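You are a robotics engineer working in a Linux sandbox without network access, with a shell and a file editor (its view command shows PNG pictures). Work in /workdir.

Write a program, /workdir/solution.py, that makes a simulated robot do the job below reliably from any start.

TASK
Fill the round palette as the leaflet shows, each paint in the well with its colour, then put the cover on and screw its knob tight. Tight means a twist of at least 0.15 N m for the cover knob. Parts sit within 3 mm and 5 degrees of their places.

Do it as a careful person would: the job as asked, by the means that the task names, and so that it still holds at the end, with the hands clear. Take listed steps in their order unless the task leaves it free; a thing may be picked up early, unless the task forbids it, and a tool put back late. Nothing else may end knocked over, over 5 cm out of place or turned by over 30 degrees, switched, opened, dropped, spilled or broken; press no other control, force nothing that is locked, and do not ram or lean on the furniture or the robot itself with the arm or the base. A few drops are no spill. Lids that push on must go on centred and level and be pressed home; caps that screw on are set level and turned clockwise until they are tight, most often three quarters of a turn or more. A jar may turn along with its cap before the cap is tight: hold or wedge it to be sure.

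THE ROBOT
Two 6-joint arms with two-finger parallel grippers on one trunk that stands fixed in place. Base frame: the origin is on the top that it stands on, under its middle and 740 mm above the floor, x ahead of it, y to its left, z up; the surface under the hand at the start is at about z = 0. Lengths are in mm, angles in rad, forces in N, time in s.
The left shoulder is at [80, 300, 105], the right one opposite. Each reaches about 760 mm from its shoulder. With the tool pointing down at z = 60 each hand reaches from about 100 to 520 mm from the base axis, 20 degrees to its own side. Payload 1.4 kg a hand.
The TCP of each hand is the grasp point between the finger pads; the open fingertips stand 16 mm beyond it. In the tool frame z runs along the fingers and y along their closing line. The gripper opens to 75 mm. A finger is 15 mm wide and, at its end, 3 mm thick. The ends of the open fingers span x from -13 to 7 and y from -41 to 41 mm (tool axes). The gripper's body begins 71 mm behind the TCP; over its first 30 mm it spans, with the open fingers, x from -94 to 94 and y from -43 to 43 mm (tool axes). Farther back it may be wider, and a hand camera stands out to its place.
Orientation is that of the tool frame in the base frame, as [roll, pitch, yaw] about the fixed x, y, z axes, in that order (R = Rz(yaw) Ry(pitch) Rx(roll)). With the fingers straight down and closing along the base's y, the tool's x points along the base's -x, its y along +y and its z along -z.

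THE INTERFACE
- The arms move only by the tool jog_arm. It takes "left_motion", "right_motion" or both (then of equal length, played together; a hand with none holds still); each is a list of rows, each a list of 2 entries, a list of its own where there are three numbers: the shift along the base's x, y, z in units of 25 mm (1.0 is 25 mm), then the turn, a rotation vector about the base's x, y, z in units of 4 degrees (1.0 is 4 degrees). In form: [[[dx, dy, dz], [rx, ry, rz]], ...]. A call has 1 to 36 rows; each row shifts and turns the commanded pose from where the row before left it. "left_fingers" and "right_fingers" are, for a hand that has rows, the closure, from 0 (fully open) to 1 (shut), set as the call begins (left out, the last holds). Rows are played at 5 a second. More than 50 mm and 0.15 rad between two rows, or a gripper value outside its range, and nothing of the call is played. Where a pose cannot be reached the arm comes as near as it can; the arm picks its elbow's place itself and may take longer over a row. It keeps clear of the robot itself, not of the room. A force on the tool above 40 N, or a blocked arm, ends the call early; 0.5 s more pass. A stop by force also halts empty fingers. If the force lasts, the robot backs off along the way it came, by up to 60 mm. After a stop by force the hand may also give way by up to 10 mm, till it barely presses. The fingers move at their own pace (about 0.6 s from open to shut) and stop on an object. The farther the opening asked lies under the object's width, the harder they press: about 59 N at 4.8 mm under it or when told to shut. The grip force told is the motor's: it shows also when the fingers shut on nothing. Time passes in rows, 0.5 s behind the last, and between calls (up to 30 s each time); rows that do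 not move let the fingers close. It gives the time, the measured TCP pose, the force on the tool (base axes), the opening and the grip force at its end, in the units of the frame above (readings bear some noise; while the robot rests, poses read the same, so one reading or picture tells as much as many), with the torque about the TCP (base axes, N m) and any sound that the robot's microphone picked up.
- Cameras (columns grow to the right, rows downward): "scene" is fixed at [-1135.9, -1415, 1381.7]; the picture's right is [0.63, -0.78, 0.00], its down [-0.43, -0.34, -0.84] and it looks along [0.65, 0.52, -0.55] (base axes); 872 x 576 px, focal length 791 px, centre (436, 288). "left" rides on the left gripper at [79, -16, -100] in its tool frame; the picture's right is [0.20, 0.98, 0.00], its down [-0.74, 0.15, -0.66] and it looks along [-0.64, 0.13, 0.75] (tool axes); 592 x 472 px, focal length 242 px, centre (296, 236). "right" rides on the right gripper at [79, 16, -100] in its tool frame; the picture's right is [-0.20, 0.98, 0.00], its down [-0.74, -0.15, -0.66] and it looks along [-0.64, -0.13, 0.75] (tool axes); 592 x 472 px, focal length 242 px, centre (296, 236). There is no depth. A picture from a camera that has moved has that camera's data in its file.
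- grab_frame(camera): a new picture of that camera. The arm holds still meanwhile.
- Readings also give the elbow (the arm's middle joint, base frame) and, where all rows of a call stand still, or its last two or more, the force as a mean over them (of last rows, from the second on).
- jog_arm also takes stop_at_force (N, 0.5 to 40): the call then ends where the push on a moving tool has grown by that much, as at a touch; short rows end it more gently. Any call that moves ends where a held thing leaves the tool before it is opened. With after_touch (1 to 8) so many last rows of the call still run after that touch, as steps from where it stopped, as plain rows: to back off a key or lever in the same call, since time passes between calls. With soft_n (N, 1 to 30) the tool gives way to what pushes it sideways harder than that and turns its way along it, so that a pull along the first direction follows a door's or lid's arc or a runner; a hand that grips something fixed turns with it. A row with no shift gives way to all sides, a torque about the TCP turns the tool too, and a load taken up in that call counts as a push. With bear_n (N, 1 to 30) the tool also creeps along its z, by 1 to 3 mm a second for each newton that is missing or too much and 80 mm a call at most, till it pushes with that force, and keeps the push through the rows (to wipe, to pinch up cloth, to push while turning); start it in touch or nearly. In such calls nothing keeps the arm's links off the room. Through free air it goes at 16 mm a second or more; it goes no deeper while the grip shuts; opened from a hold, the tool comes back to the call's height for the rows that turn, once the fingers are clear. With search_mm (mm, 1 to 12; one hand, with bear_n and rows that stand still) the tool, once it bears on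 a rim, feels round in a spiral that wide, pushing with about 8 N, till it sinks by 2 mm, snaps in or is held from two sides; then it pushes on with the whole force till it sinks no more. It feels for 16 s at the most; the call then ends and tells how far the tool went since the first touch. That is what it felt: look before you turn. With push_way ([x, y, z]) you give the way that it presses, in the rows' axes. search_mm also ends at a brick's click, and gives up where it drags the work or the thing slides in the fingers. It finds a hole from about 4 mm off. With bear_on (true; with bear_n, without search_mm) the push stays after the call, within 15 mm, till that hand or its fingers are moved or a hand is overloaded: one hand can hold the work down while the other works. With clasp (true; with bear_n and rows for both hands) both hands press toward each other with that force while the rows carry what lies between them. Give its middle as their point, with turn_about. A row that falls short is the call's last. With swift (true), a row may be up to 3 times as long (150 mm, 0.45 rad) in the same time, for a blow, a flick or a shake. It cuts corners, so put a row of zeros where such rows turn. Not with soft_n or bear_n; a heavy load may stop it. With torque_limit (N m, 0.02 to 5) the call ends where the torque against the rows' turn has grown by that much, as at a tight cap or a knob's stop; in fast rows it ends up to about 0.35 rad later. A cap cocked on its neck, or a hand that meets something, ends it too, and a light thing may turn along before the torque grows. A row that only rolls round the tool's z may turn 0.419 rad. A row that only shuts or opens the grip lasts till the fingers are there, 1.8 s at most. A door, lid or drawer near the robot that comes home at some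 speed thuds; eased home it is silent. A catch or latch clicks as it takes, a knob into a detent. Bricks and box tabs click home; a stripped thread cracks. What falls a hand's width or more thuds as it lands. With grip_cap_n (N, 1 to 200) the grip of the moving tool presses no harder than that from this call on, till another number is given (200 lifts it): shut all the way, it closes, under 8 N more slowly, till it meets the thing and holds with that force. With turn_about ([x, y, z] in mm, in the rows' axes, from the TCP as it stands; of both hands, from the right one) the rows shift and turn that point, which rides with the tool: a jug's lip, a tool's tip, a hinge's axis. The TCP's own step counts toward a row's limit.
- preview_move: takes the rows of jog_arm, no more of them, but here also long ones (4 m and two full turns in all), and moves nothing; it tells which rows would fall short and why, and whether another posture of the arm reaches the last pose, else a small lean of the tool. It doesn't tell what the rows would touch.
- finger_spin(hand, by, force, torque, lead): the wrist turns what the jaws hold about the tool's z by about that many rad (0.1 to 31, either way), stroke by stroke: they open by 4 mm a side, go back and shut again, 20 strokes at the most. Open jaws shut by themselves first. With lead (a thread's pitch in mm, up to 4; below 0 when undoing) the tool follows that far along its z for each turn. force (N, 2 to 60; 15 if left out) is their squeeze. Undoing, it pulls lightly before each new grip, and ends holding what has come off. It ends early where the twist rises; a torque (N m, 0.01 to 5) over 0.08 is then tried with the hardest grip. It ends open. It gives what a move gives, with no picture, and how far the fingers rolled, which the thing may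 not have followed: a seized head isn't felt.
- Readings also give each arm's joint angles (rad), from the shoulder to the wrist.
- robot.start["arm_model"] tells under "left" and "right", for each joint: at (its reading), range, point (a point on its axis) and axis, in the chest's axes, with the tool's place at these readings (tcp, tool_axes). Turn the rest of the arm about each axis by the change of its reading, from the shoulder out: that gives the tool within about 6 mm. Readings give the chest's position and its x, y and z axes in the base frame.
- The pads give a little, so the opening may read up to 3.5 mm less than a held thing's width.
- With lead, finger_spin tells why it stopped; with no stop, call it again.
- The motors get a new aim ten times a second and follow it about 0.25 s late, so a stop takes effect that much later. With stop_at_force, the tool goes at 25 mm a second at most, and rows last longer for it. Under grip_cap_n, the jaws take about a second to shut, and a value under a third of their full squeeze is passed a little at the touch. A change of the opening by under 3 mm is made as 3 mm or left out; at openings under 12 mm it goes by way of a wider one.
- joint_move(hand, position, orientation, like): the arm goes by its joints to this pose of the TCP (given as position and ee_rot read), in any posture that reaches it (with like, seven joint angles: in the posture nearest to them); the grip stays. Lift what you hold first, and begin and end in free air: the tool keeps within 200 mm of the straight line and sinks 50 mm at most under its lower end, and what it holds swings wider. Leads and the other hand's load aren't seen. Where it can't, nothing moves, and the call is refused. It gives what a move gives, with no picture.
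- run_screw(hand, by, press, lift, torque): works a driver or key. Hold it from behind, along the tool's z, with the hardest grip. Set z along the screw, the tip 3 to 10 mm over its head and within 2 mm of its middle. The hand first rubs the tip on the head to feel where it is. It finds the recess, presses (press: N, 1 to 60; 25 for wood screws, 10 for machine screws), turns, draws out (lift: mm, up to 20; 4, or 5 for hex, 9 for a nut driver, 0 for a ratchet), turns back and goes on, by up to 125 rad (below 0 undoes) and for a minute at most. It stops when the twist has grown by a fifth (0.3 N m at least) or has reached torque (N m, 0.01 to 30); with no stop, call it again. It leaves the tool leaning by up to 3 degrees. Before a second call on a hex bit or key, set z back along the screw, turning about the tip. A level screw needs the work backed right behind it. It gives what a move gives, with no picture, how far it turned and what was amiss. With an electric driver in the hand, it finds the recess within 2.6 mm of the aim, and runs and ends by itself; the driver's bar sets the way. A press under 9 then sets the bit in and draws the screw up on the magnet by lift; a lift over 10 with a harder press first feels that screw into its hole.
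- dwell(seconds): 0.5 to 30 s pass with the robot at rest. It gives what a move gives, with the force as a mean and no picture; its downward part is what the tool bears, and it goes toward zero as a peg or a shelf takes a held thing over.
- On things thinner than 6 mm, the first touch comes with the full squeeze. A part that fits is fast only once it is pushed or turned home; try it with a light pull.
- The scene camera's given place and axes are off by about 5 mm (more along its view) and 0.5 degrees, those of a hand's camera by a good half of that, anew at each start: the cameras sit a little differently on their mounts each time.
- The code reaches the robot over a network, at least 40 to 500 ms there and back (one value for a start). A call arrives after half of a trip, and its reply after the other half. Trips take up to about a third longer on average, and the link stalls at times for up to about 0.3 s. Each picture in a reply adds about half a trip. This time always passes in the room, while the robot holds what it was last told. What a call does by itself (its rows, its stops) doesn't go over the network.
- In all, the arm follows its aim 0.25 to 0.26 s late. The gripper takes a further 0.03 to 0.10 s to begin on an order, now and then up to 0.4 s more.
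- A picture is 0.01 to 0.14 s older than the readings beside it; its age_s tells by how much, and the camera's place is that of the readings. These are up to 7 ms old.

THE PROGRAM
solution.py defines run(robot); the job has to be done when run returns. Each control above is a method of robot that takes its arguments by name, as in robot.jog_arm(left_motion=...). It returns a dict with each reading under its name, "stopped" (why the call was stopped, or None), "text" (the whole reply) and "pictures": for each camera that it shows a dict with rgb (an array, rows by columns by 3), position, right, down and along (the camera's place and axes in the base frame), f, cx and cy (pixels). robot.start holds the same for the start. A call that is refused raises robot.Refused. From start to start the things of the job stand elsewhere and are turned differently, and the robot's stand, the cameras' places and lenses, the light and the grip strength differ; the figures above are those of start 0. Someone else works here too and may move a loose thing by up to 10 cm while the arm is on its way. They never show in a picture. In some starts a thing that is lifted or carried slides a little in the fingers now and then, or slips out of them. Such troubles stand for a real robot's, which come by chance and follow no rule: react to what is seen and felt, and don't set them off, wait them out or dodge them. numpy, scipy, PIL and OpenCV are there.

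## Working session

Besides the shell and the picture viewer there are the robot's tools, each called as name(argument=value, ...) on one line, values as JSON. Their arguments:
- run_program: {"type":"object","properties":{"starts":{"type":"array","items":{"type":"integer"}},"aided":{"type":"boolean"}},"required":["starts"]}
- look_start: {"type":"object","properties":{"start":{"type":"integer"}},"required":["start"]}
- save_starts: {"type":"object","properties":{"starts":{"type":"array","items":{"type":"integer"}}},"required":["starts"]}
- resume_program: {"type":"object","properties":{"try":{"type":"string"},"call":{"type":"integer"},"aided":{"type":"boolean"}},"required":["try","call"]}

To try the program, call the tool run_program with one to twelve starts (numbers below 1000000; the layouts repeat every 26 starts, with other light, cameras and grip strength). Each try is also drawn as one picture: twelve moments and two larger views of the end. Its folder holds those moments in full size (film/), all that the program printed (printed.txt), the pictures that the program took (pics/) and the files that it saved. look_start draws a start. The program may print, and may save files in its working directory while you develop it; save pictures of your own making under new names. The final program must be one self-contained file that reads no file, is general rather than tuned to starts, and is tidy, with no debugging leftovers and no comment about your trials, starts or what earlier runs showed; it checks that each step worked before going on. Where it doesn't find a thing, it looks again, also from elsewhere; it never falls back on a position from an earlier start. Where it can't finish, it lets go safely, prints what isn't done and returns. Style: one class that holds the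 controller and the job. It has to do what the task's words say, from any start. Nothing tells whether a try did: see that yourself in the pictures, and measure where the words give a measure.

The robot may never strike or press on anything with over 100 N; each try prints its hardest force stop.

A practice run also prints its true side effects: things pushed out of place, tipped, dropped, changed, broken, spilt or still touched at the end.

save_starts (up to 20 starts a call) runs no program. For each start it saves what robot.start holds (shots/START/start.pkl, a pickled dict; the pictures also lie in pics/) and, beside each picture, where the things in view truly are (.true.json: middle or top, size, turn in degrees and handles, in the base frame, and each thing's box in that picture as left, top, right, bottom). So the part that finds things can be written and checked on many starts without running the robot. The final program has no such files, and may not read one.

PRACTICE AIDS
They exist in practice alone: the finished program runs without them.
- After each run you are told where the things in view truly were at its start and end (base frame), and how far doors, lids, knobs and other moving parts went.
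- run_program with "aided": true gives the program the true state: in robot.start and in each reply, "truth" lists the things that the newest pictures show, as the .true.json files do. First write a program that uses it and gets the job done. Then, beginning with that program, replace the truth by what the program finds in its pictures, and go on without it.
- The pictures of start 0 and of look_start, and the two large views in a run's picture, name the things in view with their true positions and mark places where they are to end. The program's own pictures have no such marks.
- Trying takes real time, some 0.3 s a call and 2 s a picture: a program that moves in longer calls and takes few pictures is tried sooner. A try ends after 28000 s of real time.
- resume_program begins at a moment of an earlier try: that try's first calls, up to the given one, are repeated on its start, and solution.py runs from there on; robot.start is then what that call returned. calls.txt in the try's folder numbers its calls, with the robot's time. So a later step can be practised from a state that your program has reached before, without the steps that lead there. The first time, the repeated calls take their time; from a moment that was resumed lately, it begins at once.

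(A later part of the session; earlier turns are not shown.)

```bash
cd /workdir && cat src/a_head.py src/b_model.py
```

```text
"""Fill the colour-wheel palette, put its cover on and screw the knob tight.

Every part is found by fitting its outline to the pictures of the hand cameras.  A Kalman filter
over these fits calibrates both arms while they work.  The right hand does all the fitting and
aligns each part with its seat in one and the same picture; parts beyond its reach, or lying the
wrong way round for its wrist, are first set down on a free spot.  Lengths are in mm.
"""
import contextlib
import itertools
from types import SimpleNamespace

import cv2
import numpy as np
from scipy.spatial.transform import Rotation

DEG = np.pi / 180
HANDS = ("left", "right")

# The parts, in the leaflet's order, with the bearing of their seats on the palette.
POTS = {"black": 60, "grey": 300, "brown": 180}
PANS = {"pink": 225, "red": 270, "orange": 315, "yellow": 0,
        "green": 45, "teal": 90, "blue": 135, "purple": 180}
PARTS = [*POTS, *PANS, "cover", "knob"]
THINGS = ["palette", *PARTS]

# Paints in a white-balanced picture: hue, its tolerance, least saturation, colour against white.
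PAINTS = {"pink": (330, 15, 0.22, (1.0, 0.54, 0.77)), "red": (0, 9, 0.35, (0.76, 0.24, 0.24)),
          "orange": (18, 8, 0.5, (0.94, 0.44, 0.22)), "yellow": (47, 8, 0.56, (0.95, 0.78, 0.17)),
          "green": (110, 28, 0.25, (0.31, 0.62, 0.25)), "teal": (183, 20, 0.28, (0.2, 0.67, 0.69)),
          "blue": (227, 19, 0.3, (0.25, 0.36, 0.74)), "purple": (272, 22, 0.25, (0.4, 0.24, 0.58))}

# The palette.
PALETTE_RADIUS, RIM_Z, FLOOR_Z, POST_Z = 113.0, 20.8, 12.0, 70.0
WELL_RADIUS, RING_RADIUS, DAB_RADII = 74.0, 28.54, (75.2, 100.65)

# Each kind of part: height, width between the fingers, radius of its footprint.
HEIGHT = {"pan": 20.0, "pot": 20.0, "cover": 37.0, "knob": 17.0}
WIDTH = {"pan": 38.8, "pot": 27.0, "cover": 30.0, "knob": 32.0}
TIPS_ABOVE_FOOT = {"pan": 10.5, "pot": 10.5, "cover": 23.0, "knob": 5.0}
RADIUS = {"pan": 41.0, "pot": 13.5, "cover": 111.0, "knob": 16.0, "palette": PALETTE_RADIUS}

# The height of a part's foot where it enters its seat, and how far it then sinks.
MOUTH_Z = {"pan": RIM_Z, "pot": RIM_Z, "cover": POST_Z - 17, "knob": POST_Z}
SINK = {"pan": 9.0, "pot": 9.0, "cover": 9.0, "knob": 4.5}

# The knob's thread, and the twist in N m that it is given beyond the wrist's own friction.
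PITCH, TWIST = 1.25, 0.3

# The arms: joint angles are counted from the posture with the upper arm up and the tool down.
UPPER_ARM, FOREARM, WRIST, SHOULDER = 264.0, np.array([245.0, 0, 60]), 74.0, 20.0
TCP_FROM_WRIST = np.array([44.0, 0, 166.3])
TOOL_DOWN = np.diag([-1.0, 1, -1, 1])
OPEN_WIDTH, TIP_Z = 75.0, 15.0
FRICTION_BAND = np.array([6, 12, 10, 9, 9, 7]) * 1e-3
JOINT_PLAY = np.array([2.5, 1, 1, 1.5, 1.8, 1.2]) * 1e-3
JOINT_LIMITS = np.array([[-2.5, -1.4, -1.4, -3.0, -1.4, -2.0], [2.5, 2.0, 1.44, -0.07, 1.4, 2.0]])
ARM_STATES = 16

# Places to look from: hand, and the wrist's swing, radius, height, lean and roll.
LOOKOUTS = [
    ("right", 25, 300, 190, 0, 0), ("right", -25, 250, 190, 0, 0), ("right", 35, 250, 190, 0, -50),
    ("right", 35, 160, 190, 0, -100), ("right", -40, 200, 240, 15, -50), ("right", -10, 300, 240, 15, 0),
    ("right", 95, 160, 190, 0, 100), ("right", 5, 300, 240, 15, 100), ("right", -25, 300, 190, 15, 100),
    ("right", -100, 160, 240, 15, -50),
    ("left", 35, 250, 240, 15, 0), ("left", 35, 300, 240, 15, -100), ("left", 20, 300, 190, 0, 100),
    ("left", 50, 250, 190, 15, 100), ("left", 80, 200, 240, 15, 50), ("left", 5, 300, 190, 0, -50),
    ("left", -10, 300, 240, 15, -50), ("left", -100, 160, 190, 0, -100)]
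REST = (-15, 240, 185, 0, 0)


def kind_of(name):
    return "pan" if name in PANS else "pot" if name in POTS else name


def title_of(name):
    return f"the {name} {kind_of(name)}" if kind_of(name) != name else f"the {name}"


def frame(position=(0, 0, 0), turn=(0, 0, 0)):
    """A 4 x 4 pose from a position and a rotation vector."""
    pose = np.eye(4)
    pose[:3, :3] = cv2.Rodrigues(np.array(turn, float))[0]
    pose[:3, 3] = position
    return pose


def upright(x, y, z=0.0, yaw=0.0):
    return frame((x, y, z), (0, 0, yaw))


def inverse(pose):
    return np.linalg.inv(pose)


def carry(pose, points):
    return np.asarray(points, float) @ pose[:3, :3].T + pose[:3, 3]


def nudged(pose, step):
    """The pose turned about its own origin by step[:3] and shifted by step[3:], in outer axes."""
    moved = frame(turn=step[:3]) @ pose
    moved[:3, 3] = pose[:3, 3] + step[3:]
    return moved


def raised(pose, height):
    return frame((0, 0, height)) @ pose


def difference(pose, origin):
    """The step that nudges origin into pose."""
    turn = Rotation.from_matrix(pose[:3, :3] @ origin[:3, :3].T).as_rotvec()
    return np.r_[turn, pose[:3, 3] - origin[:3, 3]]


def yaw_of(pose):
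    return np.arctan2(pose[1, 0] - pose[0, 1], pose[0, 0] + pose[1, 1])


def lean_of(pose):
    return np.arccos(np.clip(pose[2, 2], -1, 1))


def wrapped(angle):
    return (angle + np.pi) % (2 * np.pi) - np.pi


def length(vector):
    return np.linalg.norm(vector, axis=-1)


def unit(vector):
    return vector / np.maximum(length(vector), 1e-9)[..., None]


def spokes(count):
    """Level unit vectors, evenly spread."""
    angle = np.arange(count) * 2 * np.pi / count
    return np.stack([np.cos(angle), np.sin(angle), 0 * angle], 1)


def grid(reach, step):
    """Level offsets on a square grid."""
    ticks = np.arange(-reach, reach + 1e-6, step)
    return np.stack(np.broadcast_arrays(ticks[:, None], ticks, 0.0), -1).reshape(-1, 3)


def seat_of(name):
    """Where a part belongs, in the palette's frame."""
    if name in PANS:
        return upright(0, 0, FLOOR_Z, PANS[name] * DEG) @ upright(WELL_RADIUS, 0)
    if name in POTS:
        return upright(0, 0, FLOOR_Z, POTS[name] * DEG) @ upright(RING_RADIUS, 0)
    return upright(0, 0, RIM_Z + (HEIGHT["cover"] if name == "knob" else 0))


# An outline is an array of edge samples.  Each has four vectors: its place, the edge's
# direction, the way to its brighter side, and the side from which it shows (zero: any side).

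def line(start, end, count, bright, shows=(0, 0, 0)):
    start, end = np.array(start, float), np.array(end, float)
    places = start + (end - start) * np.linspace(0.1, 0.9, count)[:, None]
    return np.stack(np.broadcast_arrays(places, unit(end - start), bright, shows), 1)


def circle(centre, radius, count, bright, shows=0):
    out = spokes(count)
    return np.stack([centre + radius * out, np.cross([0, 0, 1], out), bright * out, shows * out], 1)


def placed(pose, outline):
    moved = outline @ pose[:3, :3].T
    moved[:, 0] += pose[:3, 3]
    return moved


def trapezoid(inset, z):
    """The corners of a pan, clockwise from above, drawn in by inset."""
    def corner(x, side):
        half = (WELL_RADIUS + x) * np.tan(np.pi / 8) - (2.45 + inset) / np.cos(np.pi / 8)
        return x, side * half, z
    x = WIDTH["pan"] / 2 - inset
    return np.array([corner(x, 1), corner(x, -1), corner(-x, -1), corner(-x, 1)])


def polygon(corners, spacing, shows=0):
    """The sides of a level clockwise polygon that is darker than what surrounds it."""
    sides = []
    for start, end in zip(corners, np.roll(corners, -1, 0)):
        out = unit(np.cross([0, 0, 1], end - start))
        sides.append(line(start, end, round(length(end - start) / spacing), out, shows * out))
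    return np.concatenate(sides)


def palette_outline():
    edges = [circle([0, 0, RIM_Z], PALETTE_RADIUS, 160, -1)]
    for name in PANS:
        well = seat_of(name)
        edges.append(placed(well, polygon(trapezoid(-0.58, RIM_Z - FLOOR_Z), 5)))
        edges.append(placed(well, line((-24.1, -20, RIM_Z - FLOOR_Z), (-24.1, 20, RIM_Z - FLOOR_Z),
                                       8, (1, 0, 0))))
    for name in POTS:
        centre = np.r_[seat_of(name)[:2, 3], RIM_Z]
        edges += [circle(centre, 14.08, 20, 1), circle(centre, 17.12, 20, -1)]
    return np.concatenate(edges)


def finger_outline(side):
    """The silhouette of the end of a wide open finger, in the tool's frame."""
    y = side * OPEN_WIDTH / 2
    return np.concatenate([
        line((7, y + side * 2.39, 13), (7, y + side * 5.24, -3), 10, (0, side, 0)),
        line((-10.39, y, 9), (-28.38, y, -16), 10, (0, -side, 0)),
        line((6, y + side * 0.5, 14.66), (6, y + side * 2, 14.66), 3, (0, 0, 1))])


OUTLINES = {
    "fingers": np.concatenate([finger_outline(-1), finger_outline(1)]),
    "palette": palette_outline(),
    "pan": np.concatenate([polygon(trapezoid(1.96, 20), 2.5, 1), polygon(trapezoid(1.96, 18.5), 2.5, -1)]),
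    "pot": circle([0, 0, 20], 11.94, 60, 1),
    "cover": np.concatenate([circle([0, 0, 37], 4.75, 30, 1), circle([0, 0, 37], 14.75, 40, 0, -1),
                             circle([0, 0, 17.2], 14.9, 40, 0, 1), circle([0, 0, 16.6], 110.7, 48, -1, -1)]),
    "knob": np.concatenate([circle([0, 0, 17], 4.2, 20, 1), circle([0, 0, 16.1], 15.7, 48, 1, -1),
                            circle([0, 0, 2.6], 15.6, 48, 1, 1)]),
}

# Between the fingers, the far side of a pot's paint is lost in the shade.
HELD_OUTLINES = {**OUTLINES, "pot": np.concatenate([
    circle([0, 0, 20], 11.94, 60, 1, 1), circle([0, 0, 20], 13.5, 40, 0, -1), circle([0, 0, 0], 13.5, 40, 0, 1)])}


def cylinder(radius, bottom, top):
    rim = radius * spokes(16)
    return np.concatenate([rim + [0, 0, bottom], rim + [0, 0, top]])


# Convex hulls of what hides other things.
HULLS = {"pan": np.concatenate([trapezoid(0, 0), trapezoid(0, 20)]), "pot": cylinder(13.5, 0, 20),
         "cover": cylinder(15, 17, 37), "knob": cylinder(16, 0, 17), "palette": cylinder(4, 6, POST_Z)}

# Sections through a finger, from its tip to its root: z, the two ends in x, thickness.
FINGER = [(15, -6, 7, 2.5), (-4, -20, 8, 7), (-35, -42, 10, 21), (-58, -68, 12, 36), (-72, -94, 14, 40)]


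def gripper_hulls(width):
    """Convex pieces of the gripper with its fingers width apart, in the tool's frame."""
    hulls = [np.array(list(itertools.product((-94, 2), (-50, 50), (-62, -100))), float)]
    for side in (-1, 1):
        rings = [[(x, side * (width / 2 + y), z) for x in (back, front) for y in (0, thick)]
                 for z, back, front, thick in FINGER]
        hulls += [np.array(low + high, float) for low, high in zip(rings, rings[1:])]
    return hulls


def clearing_z(name):
    """How high a part's foot has to be to come over its seat."""
    return 43.0 if name in PANS else POST_Z + 10


def hold_of(name, turn, tilt=0.0, sway=0.0):
    """The tool's pose in the frame of a part that it grips."""
    tips = TIPS_ABOVE_FOOT[kind_of(name)] if tilt == sway == 0 or name == "cover" else 7.5
    return upright(0, 0, tips, turn) @ TOOL_DOWN @ frame(turn=(sway, tilt, 0)) @ frame((0, 0, -TIP_Z))


def gap_to(name, pose, points):
    """How far points lie outside the footprint of a thing."""
    local = carry(inverse(pose), points)[..., :2]
    if name in PANS:
        return length(np.maximum(np.abs(local) - np.abs(trapezoid(0, 0)[0, :2]), 0))
    return length(local) - RADIUS[kind_of(name)]


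def project(view, points):
    """Pixels of points in the base frame; those behind the camera land outside the picture."""
    local = (points - view.pose[:3, 3]) @ view.pose[:3, :3]
    return view.focal * local[..., :2] / np.maximum(local[..., 2:], 5.0) + view.centre


def cast(view, pixels, z):
    """Where the rays through these pixels meet the level z."""
    flat = (np.asarray(pixels, float) - view.centre) / view.focal
    rays = np.concatenate([flat, np.ones_like(flat[..., :1])], -1) @ view.pose[:3, :3].T
    return view.pose[:3, 3] + rays * (z - view.pose[2, 3]) / np.minimum(rays[..., 2:], -0.05)


def sample(image, pixels):
    """Nearest values of an image at pixels; zero outside it."""
    column, row = np.moveaxis(np.floor(np.clip(pixels, -1, 9999)).astype(int), -1, 0)
    inside = (column >= 0) & (row >= 0) & (column < image.shape[1]) & (row < image.shape[0])
    values = image[np.where(inside, row, 0), np.where(inside, column, 0)]
    values[~inside] = 0
    return values


def paint_mask(hsv, colour):
    hue, tolerance, saturation, _ = PAINTS[colour]
    off = np.abs((hsv[..., 0] - hue + 180) % 360 - 180)
    return (off < tolerance) & (hsv[..., 1] > saturation) & (hsv[..., 2] > 25)


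def wood_mask(hsv):
    return (np.abs(hsv[..., 0] - 37) < 12) & (np.abs(hsv[..., 1] - 0.37) < 0.2) & (hsv[..., 2] > 25)


class Failure(Exception):
    """A step did not work out."""


class OutOfReach(Failure):
    """An arm can't get to where it has to."""


class PaletteJob:
    """The controller of both arms, and the job that they do."""

    def __init__(self, robot):
        self.robot = robot
        self.readings = robot.start
        self.arms = {hand: self.new_arm(hand) for hand in HANDS}
        self.state = np.zeros(2 * ARM_STATES + 3 * len(THINGS))
        self.covariance = np.eye(len(self.state))
        self.known = {}         # name: its last seen pose in the base frame
        self.seated = {}        # name: its pose in the palette's frame
        self.working = None     # the hand that the other one has made way for
        for hand in HANDS:
            self.arms[hand].aim = self.read_joints(hand)
            self.init_calibration(hand)

    # ------------------------------------------------------------ kinematics and calibration

    def new_arm(self, hand):
        picture = self.readings["pictures"][hand]
        camera = frame(picture["position"])
        camera[:3, :3] = Rotation.from_matrix(
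            np.stack([picture[axis] for axis in ("right", "down", "along")], 1)).as_matrix()
        foot = self.readings["arm_model"][hand]["point"][0]
        first = ARM_STATES * HANDS.index(hand)
        return SimpleNamespace(
            base=np.array([foot[0], foot[1], 0]) + self.readings["chest position"],
            mount=inverse(self.read_tool(hand)) @ camera, states=slice(first, first + ARM_STATES),
            aim=None, held=None, grip=None, greys=[], levels=[])

    def read_tool(self, hand):
        turn = Rotation.from_euler("xyz", self.readings[hand + "_ee_rot"]).as_rotvec()
        return frame(self.readings[hand + "_position"], turn)

    def read_joints(self, hand):
        q = self.readings[hand + "_joint angles"]
        side = 1 if hand == "right" else -1
        joints = np.array([side * q[0], q[1], q[3] - np.pi / 2, q[4] - np.pi / 2,
                           side * (np.pi / 2 - q[5]), -side * q[6]])
        from_pose = self.solve(hand, self.read_tool(hand))
        if from_pose is None or np.abs(from_pose - joints).max() > 0.01:
            return joints
        return (joints + from_pose) / 2

    def chain(self, hand, joints):
        """The nominal tool pose at these joint angles, and a point and the axis of each joint."""
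        offsets = [self.arms[hand].base, (SHOULDER, 0, 0), (0, 0, UPPER_ARM), FOREARM,
                   (0, 0, -WRIST), (0, 0, 0)]
        pose, points, axes = np.eye(4), [], []
        for offset, index, angle in zip(offsets, (2, 1, 1, 1, 0, 2), joints):
            pose = pose @ frame(offset, np.eye(3)[index] * angle)
            points.append(pose[:3, 3])
            axes.append(pose[:3, index])
        return pose @ TOOL_DOWN @ frame(TCP_FROM_WRIST), np.array(points), np.array(axes)

    def posture_of(self, hand, tool):
        """The swing, radius and height of the wrist, and its pitch, sway and roll."""
        wrist = carry(tool, -TCP_FROM_WRIST) - self.arms[hand].base
        swing = np.arctan2(wrist[1], wrist[0])
        turn = upright(0, 0, 0, -swing) @ tool @ TOOL_DOWN
        return np.array([swing, length(wrist[:2]), wrist[2], np.arctan2(turn[0, 2], turn[2, 2]),
                         -np.arcsin(turn[1, 2]), np.arctan2(turn[1, 0], turn[1, 1])])

    def tool_of(self, hand, posture):
        swing, radius, height, pitch, sway, roll = posture
        return (upright(*self.arms[hand].base, swing) @ frame((radius, 0, height), (0, pitch, 0))
                @ frame(turn=(sway, 0, 0)) @ upright(0, 0, 0, roll) @ TOOL_DOWN @ frame(TCP_FROM_WRIST))

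    def solve(self, hand, tool):
        """The nominal joint angles for a tool pose, or None if it is too far away."""
        swing, radius, height, pitch, sway, roll = self.posture_of(hand, tool)
        x, z = radius - SHOULDER + WRIST * np.sin(pitch), height + WRIST * np.cos(pitch)
        span, forearm = np.hypot(x, z), length(FOREARM)
        if not 60 < span < UPPER_ARM + forearm - 1:
            return None
        shoulder = np.arctan2(x, z) - np.arccos(
            (UPPER_ARM ** 2 + span ** 2 - forearm ** 2) / (2 * UPPER_ARM * span))
        elbow = np.arccos((span ** 2 - UPPER_ARM ** 2 - forearm ** 2) / (2 * UPPER_ARM * forearm))
        elbow -= np.arctan2(FOREARM[0], FOREARM[2])
        return np.array([swing, shoulder, elbow, pitch - shoulder - elbow, sway, roll])

    def loads(self, hand, joints):
        """Roughly, the torque of the arm's own weight on each joint, in N m."""
        tool, points, axes = self.chain(hand, joints)
        centres = np.array([points[1:3].mean(0), points[2:4].mean(0), points[4] + 50 * tool[:3, 2]])
        weights = np.array([0.012, 0.010, 0.013])
        beyond = np.arange(6)[:, None] <= [1, 2, 5]
        torques = np.cross(centres - points[:, None], [0, 0, -1.0]) * (weights * beyond)[..., None]
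        return (torques.sum(1) * axes).sum(1)

    def joint_errors(self, hand, joints):
        """How far the true joint angles lie from those read: offsets, and sag under load."""
        values = self.state[self.arms[hand].states]
        return values[:6] + np.r_[0, values[6:10], 0] * self.loads(hand, joints)

    def tool_pose(self, hand):
        """Where the tool truly is, as far as the calibration tells."""
        joints = self.read_joints(hand)
        return self.chain(hand, joints + self.joint_errors(hand, joints))[0]

    def joints_for(self, hand, tool, margin=0.0):
        """The joint readings at which the tool truly has this pose; None if it is out of reach."""
        joints = self.solve(hand, tool)
        if joints is None:
            return None
        joints = joints - self.joint_errors(hand, joints)
        inside = (joints > JOINT_LIMITS[0] + margin) & (joints < JOINT_LIMITS[1] - margin)
        return joints if inside.all() else None

    def mount_of(self, hand):
        arm = self.arms[hand]
        return nudged(arm.mount, self.state[arm.states][10:])

    def sensitivity(self, hand, joints, point):
        """How a thing seen at point turns and shifts with each of the arm's calibration values."""
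        tool, points, axes = self.chain(hand, joints)
        camera = (tool @ self.arms[hand].mount)[:3, 3]
        by_joint = np.hstack([axes, np.cross(axes, point - points)])
        by_sag = (by_joint * self.loads(hand, joints)[:, None])[1:5]
        own = tool[:3, :3].T
        return np.vstack([by_joint, by_sag, np.hstack([own, np.cross(own, point - camera)]),
                          np.hstack([0 * own, own])]).T

    def init_calibration(self, hand):
        """The joints may read some degrees wrong, but so that the TCP is only some mm off."""
        states = self.arms[hand].states
        self.state[states][6:10] = [0.0008, 0.002, 0.009, 0.009]
        spread = np.r_[np.array([1, 1.5, 2, 3.5, 2, 3.5]) * DEG, 0.0008, 0.002, 0.004, 0.006,
                       [0.2 * DEG] * 3, [3.0] * 3]
        self.covariance[states, states] = np.diag(spread ** 2)
        joints = self.read_joints(hand)
        rows = np.zeros((3, len(self.state)))
        rows[:, states.start:states.start + 6] = self.sensitivity(
            hand, joints, self.read_tool(hand)[:3, 3])[3:, :6]
        self.learn(rows, np.zeros(3), np.eye(3) * 4.0 ** 2)

    def learn(self, rows, residual, noise):
        """One Kalman update."""
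        spread = rows @ self.covariance @ rows.T + noise
        gain = np.linalg.solve(spread, rows @ self.covariance).T
        self.state += gain @ residual
        self.covariance -= gain @ spread @ gain.T
        self.covariance = (self.covariance + self.covariance.T) / 2

    @staticmethod
    def states_of(name):
        first = 2 * ARM_STATES + 3 * THINGS.index(name)
        return slice(first, first + 3)

    def reset_place(self, name, pose):
        """Take a thing to lie roughly at pose, wherever it was before."""
        states = self.states_of(name)
        self.state[states] = [yaw_of(pose), pose[0, 3], pose[1, 3]]
        self.covariance[states, :] = self.covariance[:, states] = 0
        self.covariance[states, states] = np.diag([0.5, 30.0, 30.0]) ** 2

    def absorb(self, view, name, fit):
        """Learn from the sight of a thing.  Gives its pose, or None if it isn't flat on the table."""
        states, arm = self.states_of(name), self.arms[view.hand]
        by_arm = self.sensitivity(view.hand, view.joints, fit.pose[:3, 3])
        rows = np.zeros((6, len(self.state)))
        rows[:, arm.states] = -by_arm
        rows[2:5, states] = np.eye(3)
        play = by_arm[:, :6] * JOINT_PLAY
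        noise = fit.covariance + play @ play.T
        self.covariance[states, states] += np.diag([0.001, 0.1, 0.1]) ** 2
        for fresh in (name not in self.known, True):
            if fresh:
                self.reset_place(name, fit.pose)
            yaw, x, y = self.state[states]
            if kind_of(name) not in ("pan", "palette"):
                yaw = yaw_of(fit.pose)
            residual = difference(fit.pose, upright(x, y, 0, yaw))
            pull = np.linalg.solve(rows @ self.covariance @ rows.T + noise, residual)
            if residual @ pull < 30:
                self.learn(rows, residual, noise)
                before = view.pose
                self.pose_view(view)
                return view.pose @ inverse(before) @ nudged(fit.pose, -fit.covariance @ pull)
        return fit.pose if abs(fit.pose[2, 3]) < 5 and lean_of(fit.pose) < 4 * DEG else None
```

```bash
cd /workdir && cat src/c_see.py
```

```text
    # ------------------------------------------------------------ seeing

    def look(self, hand):
        """A new picture of a hand's camera, ready for fitting."""
        return self.new_view(hand, self.robot.grab_frame(camera=hand)["pictures"][hand])

    def new_view(self, hand, picture):
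        rgb = np.asarray(picture["rgb"], np.float32)
        view = SimpleNamespace(
            hand=hand, joints=self.read_joints(hand), focal=picture["f"], channels={},
            centre=np.array([picture["cx"], picture["cy"]]), width=self.readings[hand + "_grip_width"])
        self.pose_view(view)
        view.clear = self.unhidden(view, np.ones(rgb.shape[:2], np.uint8),
                                   [carry(view.tool, hull) for hull in gripper_hulls(view.width)])
        arm = self.arms[hand]
        body = [(x, y, z) for x, z in ((-14, -105), (-14, -115), (-6, -80)) for y in range(-15, 16)]
        pixels = np.minimum(project(view, carry(view.tool, body)), np.array(rgb.shape[1::-1]) - 6)
        arm.greys.append(sample(cv2.blur(rgb, (9, 9)), pixels).mean(0))
        arm.levels.append(np.median(rgb[view.clear > 0, 1]))
        grey = np.sum(arm.greys, 0)
        view.rgb = rgb * (grey[1] / grey * 100 / np.median(arm.levels)).astype(np.float32)
        view.hsv = cv2.cvtColor(cv2.GaussianBlur(view.rgb, (0, 0), 1.0), cv2.COLOR_RGB2HSV)
        return view

    def pose_view(self, view):
        view.tool = self.chain(view.hand, view.joints + self.joint_errors(view.hand, view.joints))[0]
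        view.pose = view.tool @ self.mount_of(view.hand)

    @staticmethod
    def unhidden(view, clear, hulls):
        """A copy of the mask clear without what lies behind these hulls, or at the border."""
        clear = clear.copy()
        for hull in hulls:
            if ((hull - view.pose[:3, 3]) @ view.pose[:3, 2]).min() > 5:
                corners = cv2.convexHull(np.round(project(view, hull)).astype(np.int32))
                cv2.fillConvexPoly(clear, corners, 0)
                cv2.polylines(clear, [corners], True, 0, 5)
        cv2.rectangle(clear, (0, 0), (clear.shape[1] - 1, clear.shape[0] - 1), 0, 7)
        return clear

    @staticmethod
    def channel(view, name):
        """The grey picture in which a thing's outline shows best, and its blurred gradient."""
        key = name if name in PANS else "dark" if name in ("knob", "fingers") else "white"
        if key not in view.channels:
            if key in PANS:
                tint = np.array(PAINTS[key][3], np.float32)
                image = view.rgb @ unit(tint.mean() - tint).astype(np.float32)
            else:
                image = 2 * view.rgb.mean(2) if key == "dark" else view.rgb[..., 1:].mean(2)
            soft = cv2.GaussianBlur(image, (0, 0), 1.1)
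            gradient = np.stack(np.gradient(soft)[::-1], -1)
            view.channels[key] = cv2.GaussianBlur(image, (0, 0), 0.6), gradient
        return view.channels[key]

    def edge_pixels(self, view, name, edges, shifts=np.zeros(3)):
        """Pixels of placed edges, their normals towards the bright side, and which of them show."""
        places = edges[:, 0] + shifts
        pixels = project(view, places)
        along = unit(project(view, places + 0.2 * edges[:, 1]) - pixels)
        normals = np.stack([-along[..., 1], along[..., 0]], -1)
        bright = project(view, places + 0.2 * edges[:, 2]) - pixels
        bright += 1e-6 * sample(self.channel(view, name)[1], pixels)
        normals *= np.sign((bright * normals).sum(-1, keepdims=True))
        return pixels, normals, ((view.pose[:3, 3] - places) * edges[:, 3]).sum(-1) >= 0

    def match(self, view, name, outline, pose, shifts, clear):
        """For each shift of pose, how well the outline lies on edges of the picture (0 to 1)."""
        edges = placed(pose, outline[::1 + len(outline) // 70])
        pixels, normals, shows = self.edge_pixels(view, name, edges, shifts[:, None])
        shows &= sample(clear, pixels) > 0
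        gradient = sample(self.channel(view, name)[1], pixels)
        strength = (gradient * normals).sum(-1) / (length(gradient) + 2.0)
        return (strength * shows).sum(1) / (shows.sum(1) + 0.15 * len(edges))

    def best_match(self, view, name, outline, poses, shifts, clear):
        scores = np.array([self.match(view, name, outline, pose, shifts, clear) for pose in poses])
        which, shift = np.unravel_index(scores.argmax(), scores.shape)
        return frame(shifts[shift]) @ poses[which]

    @staticmethod
    def find_edges(image, pixels, normals, reach, least):
        """How far along each normal the steepest rise lies, and whether it is at least so steep."""
        steps = np.arange(-reach - 1, reach + 1.01, 0.25)
        spots = pixels[:, None] + normals[:, None] * steps[:, None] - 0.5
        along = (normals[:, ::-1] * [-1, 1])[:, None]
        profile = sum(cv2.remap(image, (spots + side * along).astype(np.float32), None, cv2.INTER_CUBIC,
                                borderMode=cv2.BORDER_REPLICATE) for side in (-1, 0, 1)) / 3
        rise = profile[:, 4:] - profile[:, :-4]
        peak = rise[:, 1:-1].argmax(1) + 1
        before, top, after = (rise[np.arange(len(peak)), peak + i] for i in (-1, 0, 1))
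        offsets = steps[peak + 2] + 0.125 * np.clip(
            (before - after) / np.minimum(before - 2 * top + after, -1e-6), -2, 2)
        return offsets, (top > least) & (np.abs(offsets) < reach)

    def fit(self, view, name, outline, pose, prior, clear, reaches=(4, 3, 2, 1.5, 1.5)):
        """Fit an outline to the picture, starting from pose.  prior is a pose and its covariance."""
        image, stiffness = self.channel(view, name)[0], np.linalg.inv(prior[1])
        for reach in reaches:
            edges = placed(pose, outline)
            pixels, normals, shows = self.edge_pixels(view, name, edges)
            used = shows & (sample(clear, pixels) > 0)
            if used.sum() < 12:
                return None
            places, pixels, normals = edges[used, 0], pixels[used], normals[used]
            offsets, sharp = self.find_edges(image, pixels, normals, reach,
                                             0.8 + 0.02 * sample(view.hsv[..., 2], pixels))
            by_shift = np.stack([((project(view, places + 0.05 * axis) - pixels) * normals).sum(1)
                                 for axis in np.eye(3)], 1) / 0.05
            rows = np.hstack([np.cross(places - pose[:3, 3], by_shift), by_shift])
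            step, errors = np.zeros(6), offsets
            for scale in np.array([0.7, 0.4, 0.25, 0.25]) * reach:
                weights = sharp / (1 + (errors / scale) ** 2) ** 2 / 0.4 ** 2
                information = rows.T @ (rows * weights[:, None]) + stiffness
                step = np.linalg.solve(information, rows.T @ (weights * offsets)
                                       + stiffness @ difference(prior[0], pose))
                errors = offsets - rows @ step
            pose = nudged(pose, step)
        ray = np.r_[0, 0, 0, pose[:3, 3] - view.pose[:3, 3]] * (0.001 if name == "palette" else 0.006)
        tilt = 0.001 if name == "palette" else 0.006
        covariance = 2 * np.linalg.inv(information) + np.outer(ray, ray) + np.diag([tilt, tilt, 0.001, 0.1, 0.1, 0.1]) ** 2
        return SimpleNamespace(pose=pose, covariance=covariance, count=used.sum(),
                               shown=used.sum() / shows.sum(),
                               quality=(sharp & (np.abs(errors) < 0.7)).mean())

    def table_prior(self, view, pose):
        """What is known beforehand of a thing that stands level near pose."""
        states = self.arms[view.hand].states
        by_arm = self.sensitivity(view.hand, view.joints, pose[:3, 3])
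        doubt = by_arm @ self.covariance[states, states] @ by_arm.T
        return pose, 2 * doubt + np.diag([0.025, 0.025, 0.3, 10, 10, 2.5]) ** 2

    def see_fingers(self, view):
        """Learn from the sight of the wide open fingers how the camera sits on the hand."""
        outline, everywhere = OUTLINES["fingers"], np.ones_like(view.clear)
        shifts = np.concatenate([grid(8, 1) + [0, 0, depth] for depth in (-4, 0, 4)]) @ view.pose[:3, :3].T
        guess = self.best_match(view, "fingers", outline, [view.tool], shifts, everywhere)
        prior = view.tool, np.diag([0.002] * 3 + [4] * 3) ** 2
        fit = self.fit(view, "fingers", outline, guess, prior, everywhere, (3, 2, 1.5))
        if fit and fit.quality > 0.8:
            states = self.arms[view.hand].states
            rows = np.zeros((3, len(self.state)))
            rows[:, states.start + 10:states.stop] = -self.sensitivity(
                view.hand, view.joints, view.tool[:3, 3])[3:, 10:]
            self.learn(rows, (fit.pose - view.tool)[:3, 3], fit.covariance[3:, 3:] + np.eye(3) * 0.3 ** 2)

    def palette_mask(self, view, palette, names):
        """Where the palette is hidden neither by the named parts nor by the hand and its load."""
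        arm = self.arms[view.hand]
        hulls = [carry(palette, HULLS["palette"])]
        hulls += [carry(palette @ self.seated[name], HULLS[kind_of(name)]) for name in names]
        if arm.held:
            hulls.append(carry(view.tool @ arm.grip, HULLS[kind_of(arm.held)]))
        return self.unhidden(view, view.clear, hulls)

    def palette_guess(self, view):
        """The palette's pose from its dabs of colour, or None."""
        dabs, pixels, spots = [], [], []
        for colour, bearing in PANS.items():
            _, _, stats, centres = cv2.connectedComponentsWithStats(
                paint_mask(view.hsv, colour).astype(np.uint8) & view.clear)
            for size, pixel in zip(stats[1:, 4], centres[1:] + 0.5):
                spot, right, below = cast(view, pixel + [[0, 0], [1, 0], [0, 1]], RIM_Z)
                area = size * length(np.cross(right - spot, below - spot))
                if size < 8 or area < 30 or area > (2500 if colour in self.seated else 550):
                    continue
                radius, z = (DAB_RADII[1], RIM_Z) if area < 130 else (DAB_RADII[0], FLOOR_Z)
                if area >= 130 and colour in self.seated:
                    z += HEIGHT["pan"]
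                dabs.append([radius * np.cos(bearing * DEG), radius * np.sin(bearing * DEG), z])
                pixels.append(pixel)
                spots.append(cast(view, pixel, z))
        dabs, pixels, spots = np.array(dabs), np.array(pixels), np.array(spots)
        pose, agreed = None, np.zeros(len(dabs), bool)
        for i, j in itertools.combinations(range(len(dabs)), 2):
            model, seen = (dabs[i] - dabs[j])[:2], (spots[i] - spots[j])[:2]
            if length(model) > 50 and abs(length(seen) / length(model) - 1) < 0.12:
                turn = upright(0, 0, 0, np.arctan2(seen[1], seen[0]) - np.arctan2(model[1], model[0]))
                guess = frame((spots[i] - carry(turn, dabs[i])) * [1, 1, 0]) @ turn
                near = length(carry(guess, dabs) - spots) < 9
                if near.sum() > max(agreed.sum(), 3):
                    pose, agreed = guess, near
        if pose is None:
            return None
        start, doubt = self.table_prior(view, pose)
        for scale in (8, 4, 2, 1.5, 1.5):
            now = project(view, carry(pose, dabs[agreed]))
            rows = np.stack([(project(view, carry(nudged(pose, 1e-3 * axis), dabs[agreed])) - now).ravel()
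                             for axis in np.eye(6)], 1) / 1e-3
            errors = pixels[agreed] - now
            weights = np.repeat(1 / (1 + (length(errors) / scale) ** 2), 2)
            stiffness = np.linalg.inv(doubt)
            pose = nudged(pose, np.linalg.solve(
                rows.T @ (rows * weights[:, None]) + stiffness,
                rows.T @ (weights * errors.ravel()) + stiffness @ difference(start, pose)))
        return pose

    def see_palette(self, view):
        """The palette's pose in this view, or None."""
        outline, fits = OUTLINES["palette"], []
        for guess in (self.palette_guess(view), self.known.get("palette")):
            if guess is None:
                continue
            clear = self.palette_mask(view, guess, self.seated)
            guess = self.best_match(view, "palette", outline, [guess], grid(4.5, 1.5), clear)
            level = upright(*guess[:2, 3], 0, yaw_of(guess))
            fit = self.fit(view, "palette", outline, guess, self.table_prior(view, level), clear)
            if fit and fit.count > 60 and fit.quality > 0.55:
                fits.append(fit)
                if fit.quality > 0.7:
                    break
        if not fits:
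            return None
        fit = max(fits, key=lambda found: found.quality)
        pose = self.absorb(view, "palette", fit)
        if pose is not None:
            yaw, x, y = self.state[self.states_of("palette")]
            self.known["palette"] = upright(x, y, 0, yaw)
        self.last_fit = fit
        return pose

    def guesses(self, view, name):
        """Poses on the table at which the picture may show a part, the likeliest first."""
        kind, top = kind_of(name), HEIGHT[kind_of(name)]
        outline, found = OUTLINES[kind], []
        if kind == "pan":
            _, _, stats, centres = cv2.connectedComponentsWithStats(
                paint_mask(view.hsv, name).astype(np.uint8) & view.clear)
            for size, pixel in zip(stats[1:, 4], centres[1:] + 0.5):
                spot, right, below = cast(view, pixel + [[0, 0], [1, 0], [0, 1]], top)
                area = size * length(np.cross(right - spot, below - spot))
                if size > 100 and 600 < area < 3200 and length(spot - view.pose[:3, 3]) < 430:
                    poses = [upright(*spot[:2], 0, yaw) for yaw in np.arange(0, 360, 6) * DEG]
                    found.append(self.best_match(view, name, outline, poses,
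                                                 grid(6 if area > 1400 else 12, 2), view.clear))
            return found
        shifts = grid(330, 1.5) + view.tool[:3, 3] * [1, 1, 0]
        pixels = project(view, shifts + [0, 0, top])
        hsv = sample(view.hsv, pixels)
        dark = hsv[:, 2] < {"pot": 150, "cover": 85, "knob": 60}[kind]
        shifts = shifts[dark & ~wood_mask(hsv) & (sample(view.clear, pixels) > 0)]
        middle = outline[length(outline[:, 0]) < 50]
        scores = self.match(view, name, middle[::2], np.eye(4), shifts, view.clear)
        while len(found) < 6 and len(scores) and scores.max() > 0.2:
            best = shifts[scores.argmax()]
            found.append(frame(best))
            scores[length(shifts - best) < 12] = 0
        return found

    def looks_like(self, view, name, pose):
        """Whether the colours at this pose are those of the named part."""
        kind = kind_of(name)

        def colours(points, image=view.hsv):
            pixels = project(view, carry(pose, points + [0, 0, HEIGHT[kind]]))
            return sample(image, pixels[sample(view.clear, pixels) > 0])

        inside = colours(np.concatenate([radius * spokes(16) for radius in (6.5, 8, 9.5)]))
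        if len(inside) < 10:
            return False
        _, saturation, value = np.median(inside, 0)
        if kind == "pan":
            return paint_mask(colours(grid(14, 2)), name).mean() > 0.4
        if kind == "knob":
            return value < 75 and saturation < 0.3
        if kind == "cover":
            return value > 50 and saturation < 0.2 and colours(spokes(8) * 2)[:, 2].sum() < 8 * 0.7 * value
        return self.paint_in_pot(view, pose) == name

    @staticmethod
    def paint_in_pot(view, pose):
        """The paint in a pot at this pose, told by its shade against the white rim beside it; or None."""
        out = spokes(32)
        pixels = np.float32([project(view, carry(pose, radius * out + [0, 0, HEIGHT["pot"]]))
                             for radius in (9.5, 12.75, 16)])
        shown = sample(view.clear, pixels).all(0)
        far = (out @ carry(inverse(pose), view.pose[:3, 3]) < 0)[shown]
        paint, rim, outside = cv2.remap(view.rgb, pixels - 0.5, None, cv2.INTER_LINEAR)[:, shown] + 1
        if shown.sum() < 8 or (rim[far, 2] > 1.15 * outside[far, 2]).sum() < 0.5 * far.sum():
            return None
        shade, redness = np.median(paint[:, 1] / rim[:, 1]), np.median(1 - paint[:, 2] / paint[:, 0])
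        if shade > 0.8:
            return None
        return "brown" if redness > 0.2 else "black" if shade < 0.42 else "grey"

    def on_wood(self, view, name, pose):
        """Whether there is bare table round a part, as there is not round its print on the leaflet."""
        reach = 41 if name in PANS else 16
        pixels = project(view, carry(pose, np.concatenate([(reach + gap) * spokes(32) for gap in (8, 22)])))
        hsv = sample(view.hsv, pixels[sample(view.clear, pixels) > 0])
        return wood_mask(hsv).sum() > 0.35 * len(hsv) + 2

    def see_part(self, view, name, search=True):
        """The pose of a part that stands on the table, or None.  Without search, only near its place."""
        outline = OUTLINES[kind_of(name)]

        def starts():
            if name in self.known:
                yield self.best_match(view, name, outline, [self.known[name]], grid(14, 1), view.clear)
            if search:
                yield from self.guesses(view, name)

        for guess in starts():
            fit = self.fit(view, name, outline, guess, self.table_prior(view, guess), view.clear)
            if not fit or fit.shown < 0.55 or fit.quality < 0.7 or not self.looks_like(view, name, fit.pose):
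                continue
            expected = name in self.known and length((fit.pose - self.known[name])[:2, 3]) < 20
            plain = fit.quality > (0.88 if name in POTS else 0.78) and self.on_wood(view, name, fit.pose)
            steep = unit(view.pose[:3, 3] - fit.pose[:3, 3])[2] > 0.47
            pose = self.absorb(view, name, fit) if steep and (expected or plain) else None
            if pose is not None:
                self.known[name] = upright(*pose[:2, 3], 0, yaw_of(pose))
                self.last_fit = fit
                return pose
        return None

    def see_all(self, view, sought=()):
        """Bring the known places up to date, and search the whole picture for the things sought."""
        self.see_palette(view)
        loads = [arm.held for arm in self.arms.values()]
        for name in PARTS:
            if name not in self.seated and name not in loads:
                self.see_part(view, name, name in sought or name in PANS)

    def see_load(self, view):
        """Find how the held part lies in the fingers.  Tells whether it was seen there."""
        arm = self.arms[view.hand]
        name, outline, expected = arm.held, HELD_OUTLINES[kind_of(arm.held)], view.tool @ arm.grip
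        axes, clear = np.kron(np.eye(2), view.tool[:3, :3]), view.clear
        if name in POTS and expected[2, 3] < POST_Z - 30 and "palette" in self.known:
            post = cylinder(5, expected[2, 3] + HEIGHT["pot"], POST_Z)
            clear = self.unhidden(view, clear, [carry(self.known["palette"], post)])

        def fitted(guess, spread):
            prior = expected, axes @ np.diag(spread) ** 2 @ axes.T
            return self.fit(view, name, outline, guess, prior, clear, (2.5, 2, 1.5, 1.5))

        fit = fitted(expected, [0.005, 0.004, 0.03, 1.5, 0.7, 0.1])
        quality = fit.quality if fit and length((fit.pose - expected)[:3, 3]) < 1.8 else 0
        if quality < 0.55:
            turns = itertools.product((-10, -5, 0, 5, 10) if name in PANS else (0,), range(-30, 31, 5))
            poses = [nudged(expected, axes @ [sway * DEG, tilt * DEG, 0, 0, 0, 0]) for sway, tilt in turns]
            shifts = grid(12, 1)[:, [0, 2, 1]] @ view.tool[:3, :3].T
            slid = fitted(self.best_match(view, name, outline, poses, shifts, clear),
                          [0.05, 0.1, 0.03, 4, 0.7, 3])
            if slid and slid.quality > max(quality + 0.2, 0.6):
                fit = slid
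                self.slid = True
        self.last_fit = fit
        if not fit or fit.quality < 0.4:
            return False
        arm.grip = inverse(view.tool) @ fit.pose
        return True

    def see_seated(self, view, name):
        """Whether a part sits in its seat, level and right down."""
        palette = self.see_palette(view)
        if palette is None:
            return False
        seat = palette @ seat_of(name)
        prior = seat, np.diag([0.03, 0.03, 0.03, 1.5, 1.5, 1.5]) ** 2
        clear = self.palette_mask(view, palette, []) if name in POTS else view.clear
        fit = self.fit(view, name, OUTLINES[kind_of(name)], seat, prior, clear)
        self.last_fit = fit
        if not fit or fit.quality < (0.5 if name == "cover" else 0.7):
            return False
        error = difference(fit.pose, seat)
        self.last_error = error
        return length(error[3:]) < 2.5 and length(error[:2]) < 3 * DEG

    def see_knob(self, view, z):
        """How high the knob's foot is on the post, looking near z; None if it isn't there."""
        palette = self.see_palette(view)
        if palette is None:
            return None
        outline, shifts = OUTLINES["knob"], np.outer(np.arange(-6, 6, 0.5), [0, 0, 1])
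        guess = self.best_match(view, "knob", outline, [raised(palette, z)], shifts, view.clear)
        prior = guess, np.diag([0.003, 0.003, 0.01, 0.2, 0.2, 3]) ** 2
        fit = self.fit(view, "knob", outline, guess, prior, view.clear)
        self.last_fit = fit
        return (inverse(palette) @ fit.pose)[2, 3] if fit and fit.quality > 0.45 else None
```

```bash
cd /workdir && cat src/d_move.py src/e_plan.py
```

```text
    # ------------------------------------------------------------ moving

    def play(self, hand, path, opening=None, **options):
        """Run an arm through these joint readings, one a row."""
        arm = self.arms[hand]
        if opening is not None:
            options[hand + "_fingers"] = float(1 - opening / OPEN_WIDTH)
        for first in range(0, len(path), 36):
            knots = [arm.aim, *path[first:first + 36]]
            rows = [[(step[3:] / 25).tolist(), (step[:3] / (4 * DEG)).tolist()]
                    for step in self.steps(hand, knots)]
            self.readings = self.robot.jog_arm(**{hand + "_motion": rows}, **options)
            arm.aim = knots[-1]
            if self.readings["stopped"] or "out of reach" in self.readings["text"]:
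                arm.aim = self.read_joints(hand)
                if self.readings["stopped"]:
                    raise Failure(self.readings["stopped"])
                raise OutOfReach(f"the {hand} arm fell short")

    def steps(self, hand, knots):
        poses = [self.chain(hand, joints)[0] for joints in knots]
        return np.array([difference(end, start) for start, end in zip(poses, poses[1:])])

    def paced(self, hand, knots, pace):
        """Rows from the present aim through these joint readings, at most pace apart."""
        knots = np.array([self.arms[hand].aim, *knots])
        steps = self.steps(hand, knots)
        rows = np.r_[0, np.cumsum(np.maximum(length(steps[:, 3:]) / pace, length(steps[:, :3]) / 0.13))]
        ticks = np.linspace(0, rows[-1], int(rows[-1]) + 2)[1:]
        return list(np.stack([np.interp(ticks, rows, column) for column in knots.T], 1))

    def within_reach(self, hand, tool):
        """The joint readings for a pose in free air, drawn in or leant out as far as it takes."""
        posture = self.posture_of(hand, tool)
        for _ in range(100):
            joints = self.joints_for(hand, self.tool_of(hand, posture))
            if joints is not None:
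                return joints
            posture[5] *= 0.998
            posture -= [0, 2, 0, 0, 0, 0] if posture[1] > 300 else [0, 1, 0, 0.008, 0, 0]
        raise OutOfReach(f"the {hand} arm can't reach where it has to")

    def aim_at(self, hand, tool):
        joints = self.joints_for(hand, tool)
        if joints is None:
            raise OutOfReach(f"the {hand} arm can't reach where it has to")
        return joints

    @staticmethod
    def shaken(path, widths):
        """The path with a quick to and fro of so many friction bands, which frees the joints."""
        signs = (-1) ** np.arange(len(widths))
        return list(path + np.outer(signs * widths, FRICTION_BAND * [1, 1, -1, 1, 1, 1]))

    def settle(self, hand, tool, rows=14):
        """Go straight to a pose nearby, and come to rest exactly there."""
        arm, joints = self.arms[hand], self.aim_at(hand, tool)
        shake = self.shaken(joints, np.linspace(2.6, 0.4, rows))
        self.play(hand, self.paced(hand, [joints], 15) + shake + [joints])
        arm.aim = joints + 0.6 * (self.read_joints(hand) - joints)

    def lift(self, hand, height):
        """Raise the tool straight up."""
        tool = self.tool_pose(hand)
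        knots = [self.within_reach(hand, raised(tool, z)) for z in np.linspace(0, height, 6)[1:]]
        self.play(hand, self.paced(hand, knots, 12))

    def set_fingers(self, hand, opening):
        self.play(hand, [self.arms[hand].aim] * 3, opening)

    def travel(self, hand, goal, opening=None):
        """Go to a pose in free air: over all that stands about, and swinging close to the base."""
        arm = self.arms[hand]
        start, end = self.posture_of(hand, self.tool_pose(hand)), self.posture_of(hand, goal)
        postures = np.linspace(start, end, 41)
        swung = np.abs(postures[:, :1] - [start[0], end[0]])
        inward = postures[:, 0] * (1 if hand == "right" else -1)
        widest = np.interp(inward, np.array([55, 90]) * DEG, [330, 130])
        postures[:, 1] = np.minimum(postures[:, 1], ([start[1], end[1]] - 600 * swung).max(1).clip(widest))
        tools = np.array([self.tool_of(hand, posture) for posture in postures])
        underside = np.array([[0, -40, TIP_Z], [0, 40, TIP_Z]])
        floor = np.full(len(tools), POST_Z + 14)
        if arm.held:
            underside = carry(arm.grip, RADIUS[kind_of(arm.held)] * spokes(12))
            if arm.held != "cover":
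                floor[length(tools[:, :2, 3] - self.known["palette"][:2, 3]) > 66] = 48
        lowest = np.array([carry(tool, underside)[:, 2].min() for tool in tools])
        way = np.r_[0, np.cumsum(length(np.diff(tools[:, :2, 3], axis=0)) + abs(end[5] - start[5]))]
        floor = (floor - np.abs(way - way[:, None])).max(1)
        floor = np.minimum(floor, np.minimum(lowest[0] + 3 * way, lowest[-1] + 3 * (way[-1] - way)))
        knots = [self.within_reach(hand, raised(tool, max(rise, 0)))
                 for tool, rise in zip(tools, floor - lowest)]
        self.play(hand, self.paced(hand, knots, 25 if arm.held else 35), opening)

    def lookout(self, hand, swing, radius, height, lean, roll):
        """A pose high above the table.  Angles are in degrees, towards the other arm or outwards."""
        side = DEG if hand == "right" else -DEG
        return self.tool_of(hand, [side * swing, radius, height, -lean * DEG, 0, side * roll])

    def take_turn(self, hand):
        """Get the other arm out of this one's way."""
        if self.working != hand:
            other = HANDS[1 - HANDS.index(hand)]
            self.travel(other, self.lookout(other, *REST))
            self.working = hand

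    # ------------------------------------------------------------ planning

    def can_work(self, hand, tool, rise=24):
        """Whether an arm reaches a pose with something to spare, and the pose above it."""
        return all(self.joints_for(hand, raised(tool, z), 0.03) is not None for z in (0, rise))

    def clear_of_robot(self, hand, tool):
        """Whether the arm can go to a pose without meeting the robot's own body."""
        if length(tool[:2, 3] - self.arms[hand].base[:2]) > 240 and length(tool[:2, 3]) > 200:
            return True
        self.take_turn(hand)
        knots = self.paced(hand, np.linspace(self.arms[hand].aim, self.aim_at(hand, tool), 12), 45)
        rows = [[(step[3:] / 25).tolist(), (step[:3] / (4 * DEG)).tolist()]
                for step in self.steps(hand, [self.arms[hand].aim, *knots[::-2][::-1]])]
        return f"{hand} hand would fall short" not in self.robot.preview_move(**{hand + "_motion": rows})

    def room(self, name, tool):
        """How far the open gripper at this pose stays from the things round the named part."""
        hulls = gripper_hulls(WIDTH[kind_of(name)] + 22) + [cylinder(20, -130, -90) + [79, 0, 0]]
        points = carry(tool, np.concatenate(hulls))
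        gaps = [25.0, points[:, 2].min() + 10]
        for other, pose in self.known.items():
            if other != name and other not in self.seated:
                top = {"palette": 32, "cover": 19}.get(other, 20)
                gaps.append(np.hypot(gap_to(other, pose, points).clip(0), (points[:, 2] - top).clip(0)).min())
        return min(gaps)

    def seat_turns(self, name, hold):
        """The turns about its axis at which a part held so may be fitted, the best first."""
        if name in PANS:
            return [0.0]
        if name in POTS:
            yaws = np.array([0, 180, 12, -12, 168, 192]) * DEG
        else:
            swing = self.posture_of("right", self.known["palette"] @ hold_of(name, 0))[0]
            yaws = swing - yaw_of(self.known["palette"]) + np.array([0, 30, -30, 60, -60, 90, -90]) * DEG
        return yaws - yaw_of(hold @ TOOL_DOWN)

    def seat_for(self, name, hold):
        """The pose in the palette's frame at which the right hand can fit a part held so, or None."""
        rise = clearing_z(name) - seat_of(name)[2, 3] - 5
        for turn in self.seat_turns(name, hold):
            seat = seat_of(name) @ upright(0, 0, 0, turn)
            if self.can_work("right", self.known["palette"] @ seat @ hold, rise):
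                return seat
        return None

    def holds(self, hand, name, pose, slants):
        """The ways in which a hand can grip a part at pose, each with what it costs."""
        turns = np.array([-90, 90] if name in PANS else range(0, 360, 15)) * DEG
        found = []
        for turn, (tilt, sway) in itertools.product(turns, slants):
            hold = hold_of(name, turn, tilt * DEG, sway * DEG)
            if self.can_work(hand, pose @ hold):
                room, roll = self.room(name, pose @ hold), self.posture_of(hand, pose @ hold)[5]
                if room > 2:
                    found.append((abs(tilt) + 3 * abs(sway) + 4 * abs(roll) + 150 / room, hand, hold))
        return found

    def fitting_holds(self, name, pose):
        """The holds from which the right hand can go on to fit the part, the best first."""
        found = sorted(self.holds("right", name, pose, [(0, 0)]), key=lambda way: way[0])
        return (hold for _, _, hold in found if self.seat_for(name, hold) is not None)

    def free_spot(self, hand, name, hold):
        """Where a hand can set down a part held so, for the right hand to take and fit it; or None."""
        spots = grid(240, 20) + [200, -140, 0]
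        gaps = np.min([gap_to(other, pose, spots) for other, pose in self.known.items()
                       if other != name and other not in self.seated], 0) - RADIUS[kind_of(name)]
        reach = length(spots[:, :2] - self.arms["right"].base[:2])
        usable = (gaps > 4) & (reach > 210) & (spots[:, 0] > 170) & (spots[:, 0] < 345)
        costs = 600 / gaps.clip(1, 40) + np.abs(reach - 330) / 6 + length(spots - self.known[name][:3, 3]) / 30
        turns = np.arange(0, 360, 15) * DEG
        for spot in spots[usable][np.argsort(costs[usable])]:
            ways = []
            for pose in (upright(*spot, turn) for turn in turns):
                if self.can_work(hand, pose @ hold) and self.room(name, pose @ hold) > 6:
                    ways.append((abs(self.posture_of(hand, pose @ hold)[5]), pose))
            for _, pose in sorted(ways, key=lambda way: way[0])[:None if name in PANS else 1]:
                if all(next(self.fitting_holds(name, pose @ upright(0, 0, 0, turn)), None) is not None
                       for turn in (0, -0.15, 0.15)):
                    return pose
        return None

    def plan_grip(self, name):
        """Which hand is to take a part and how: if it can be, so that it can be fitted at once."""
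        pose = self.known[name]
        for hold in itertools.islice(self.fitting_holds(name, pose), 8):
            if self.clear_of_robot("right", pose @ hold):
                return "right", hold
        sways = (0, -6, 6, -12, 12) if name in PANS else (0,)
        slants = list(itertools.product(range(-40, 41, 8), sways))
        ways = [way for hand in HANDS for way in self.holds(hand, name, pose, slants)]
        for _, hand, hold in sorted(ways, key=lambda way: way[0])[:60]:
            if self.clear_of_robot(hand, pose @ hold) and self.free_spot(hand, name, hold) is not None:
                return hand, hold
        raise Failure("there is no way to take it and bring it to its seat")
```

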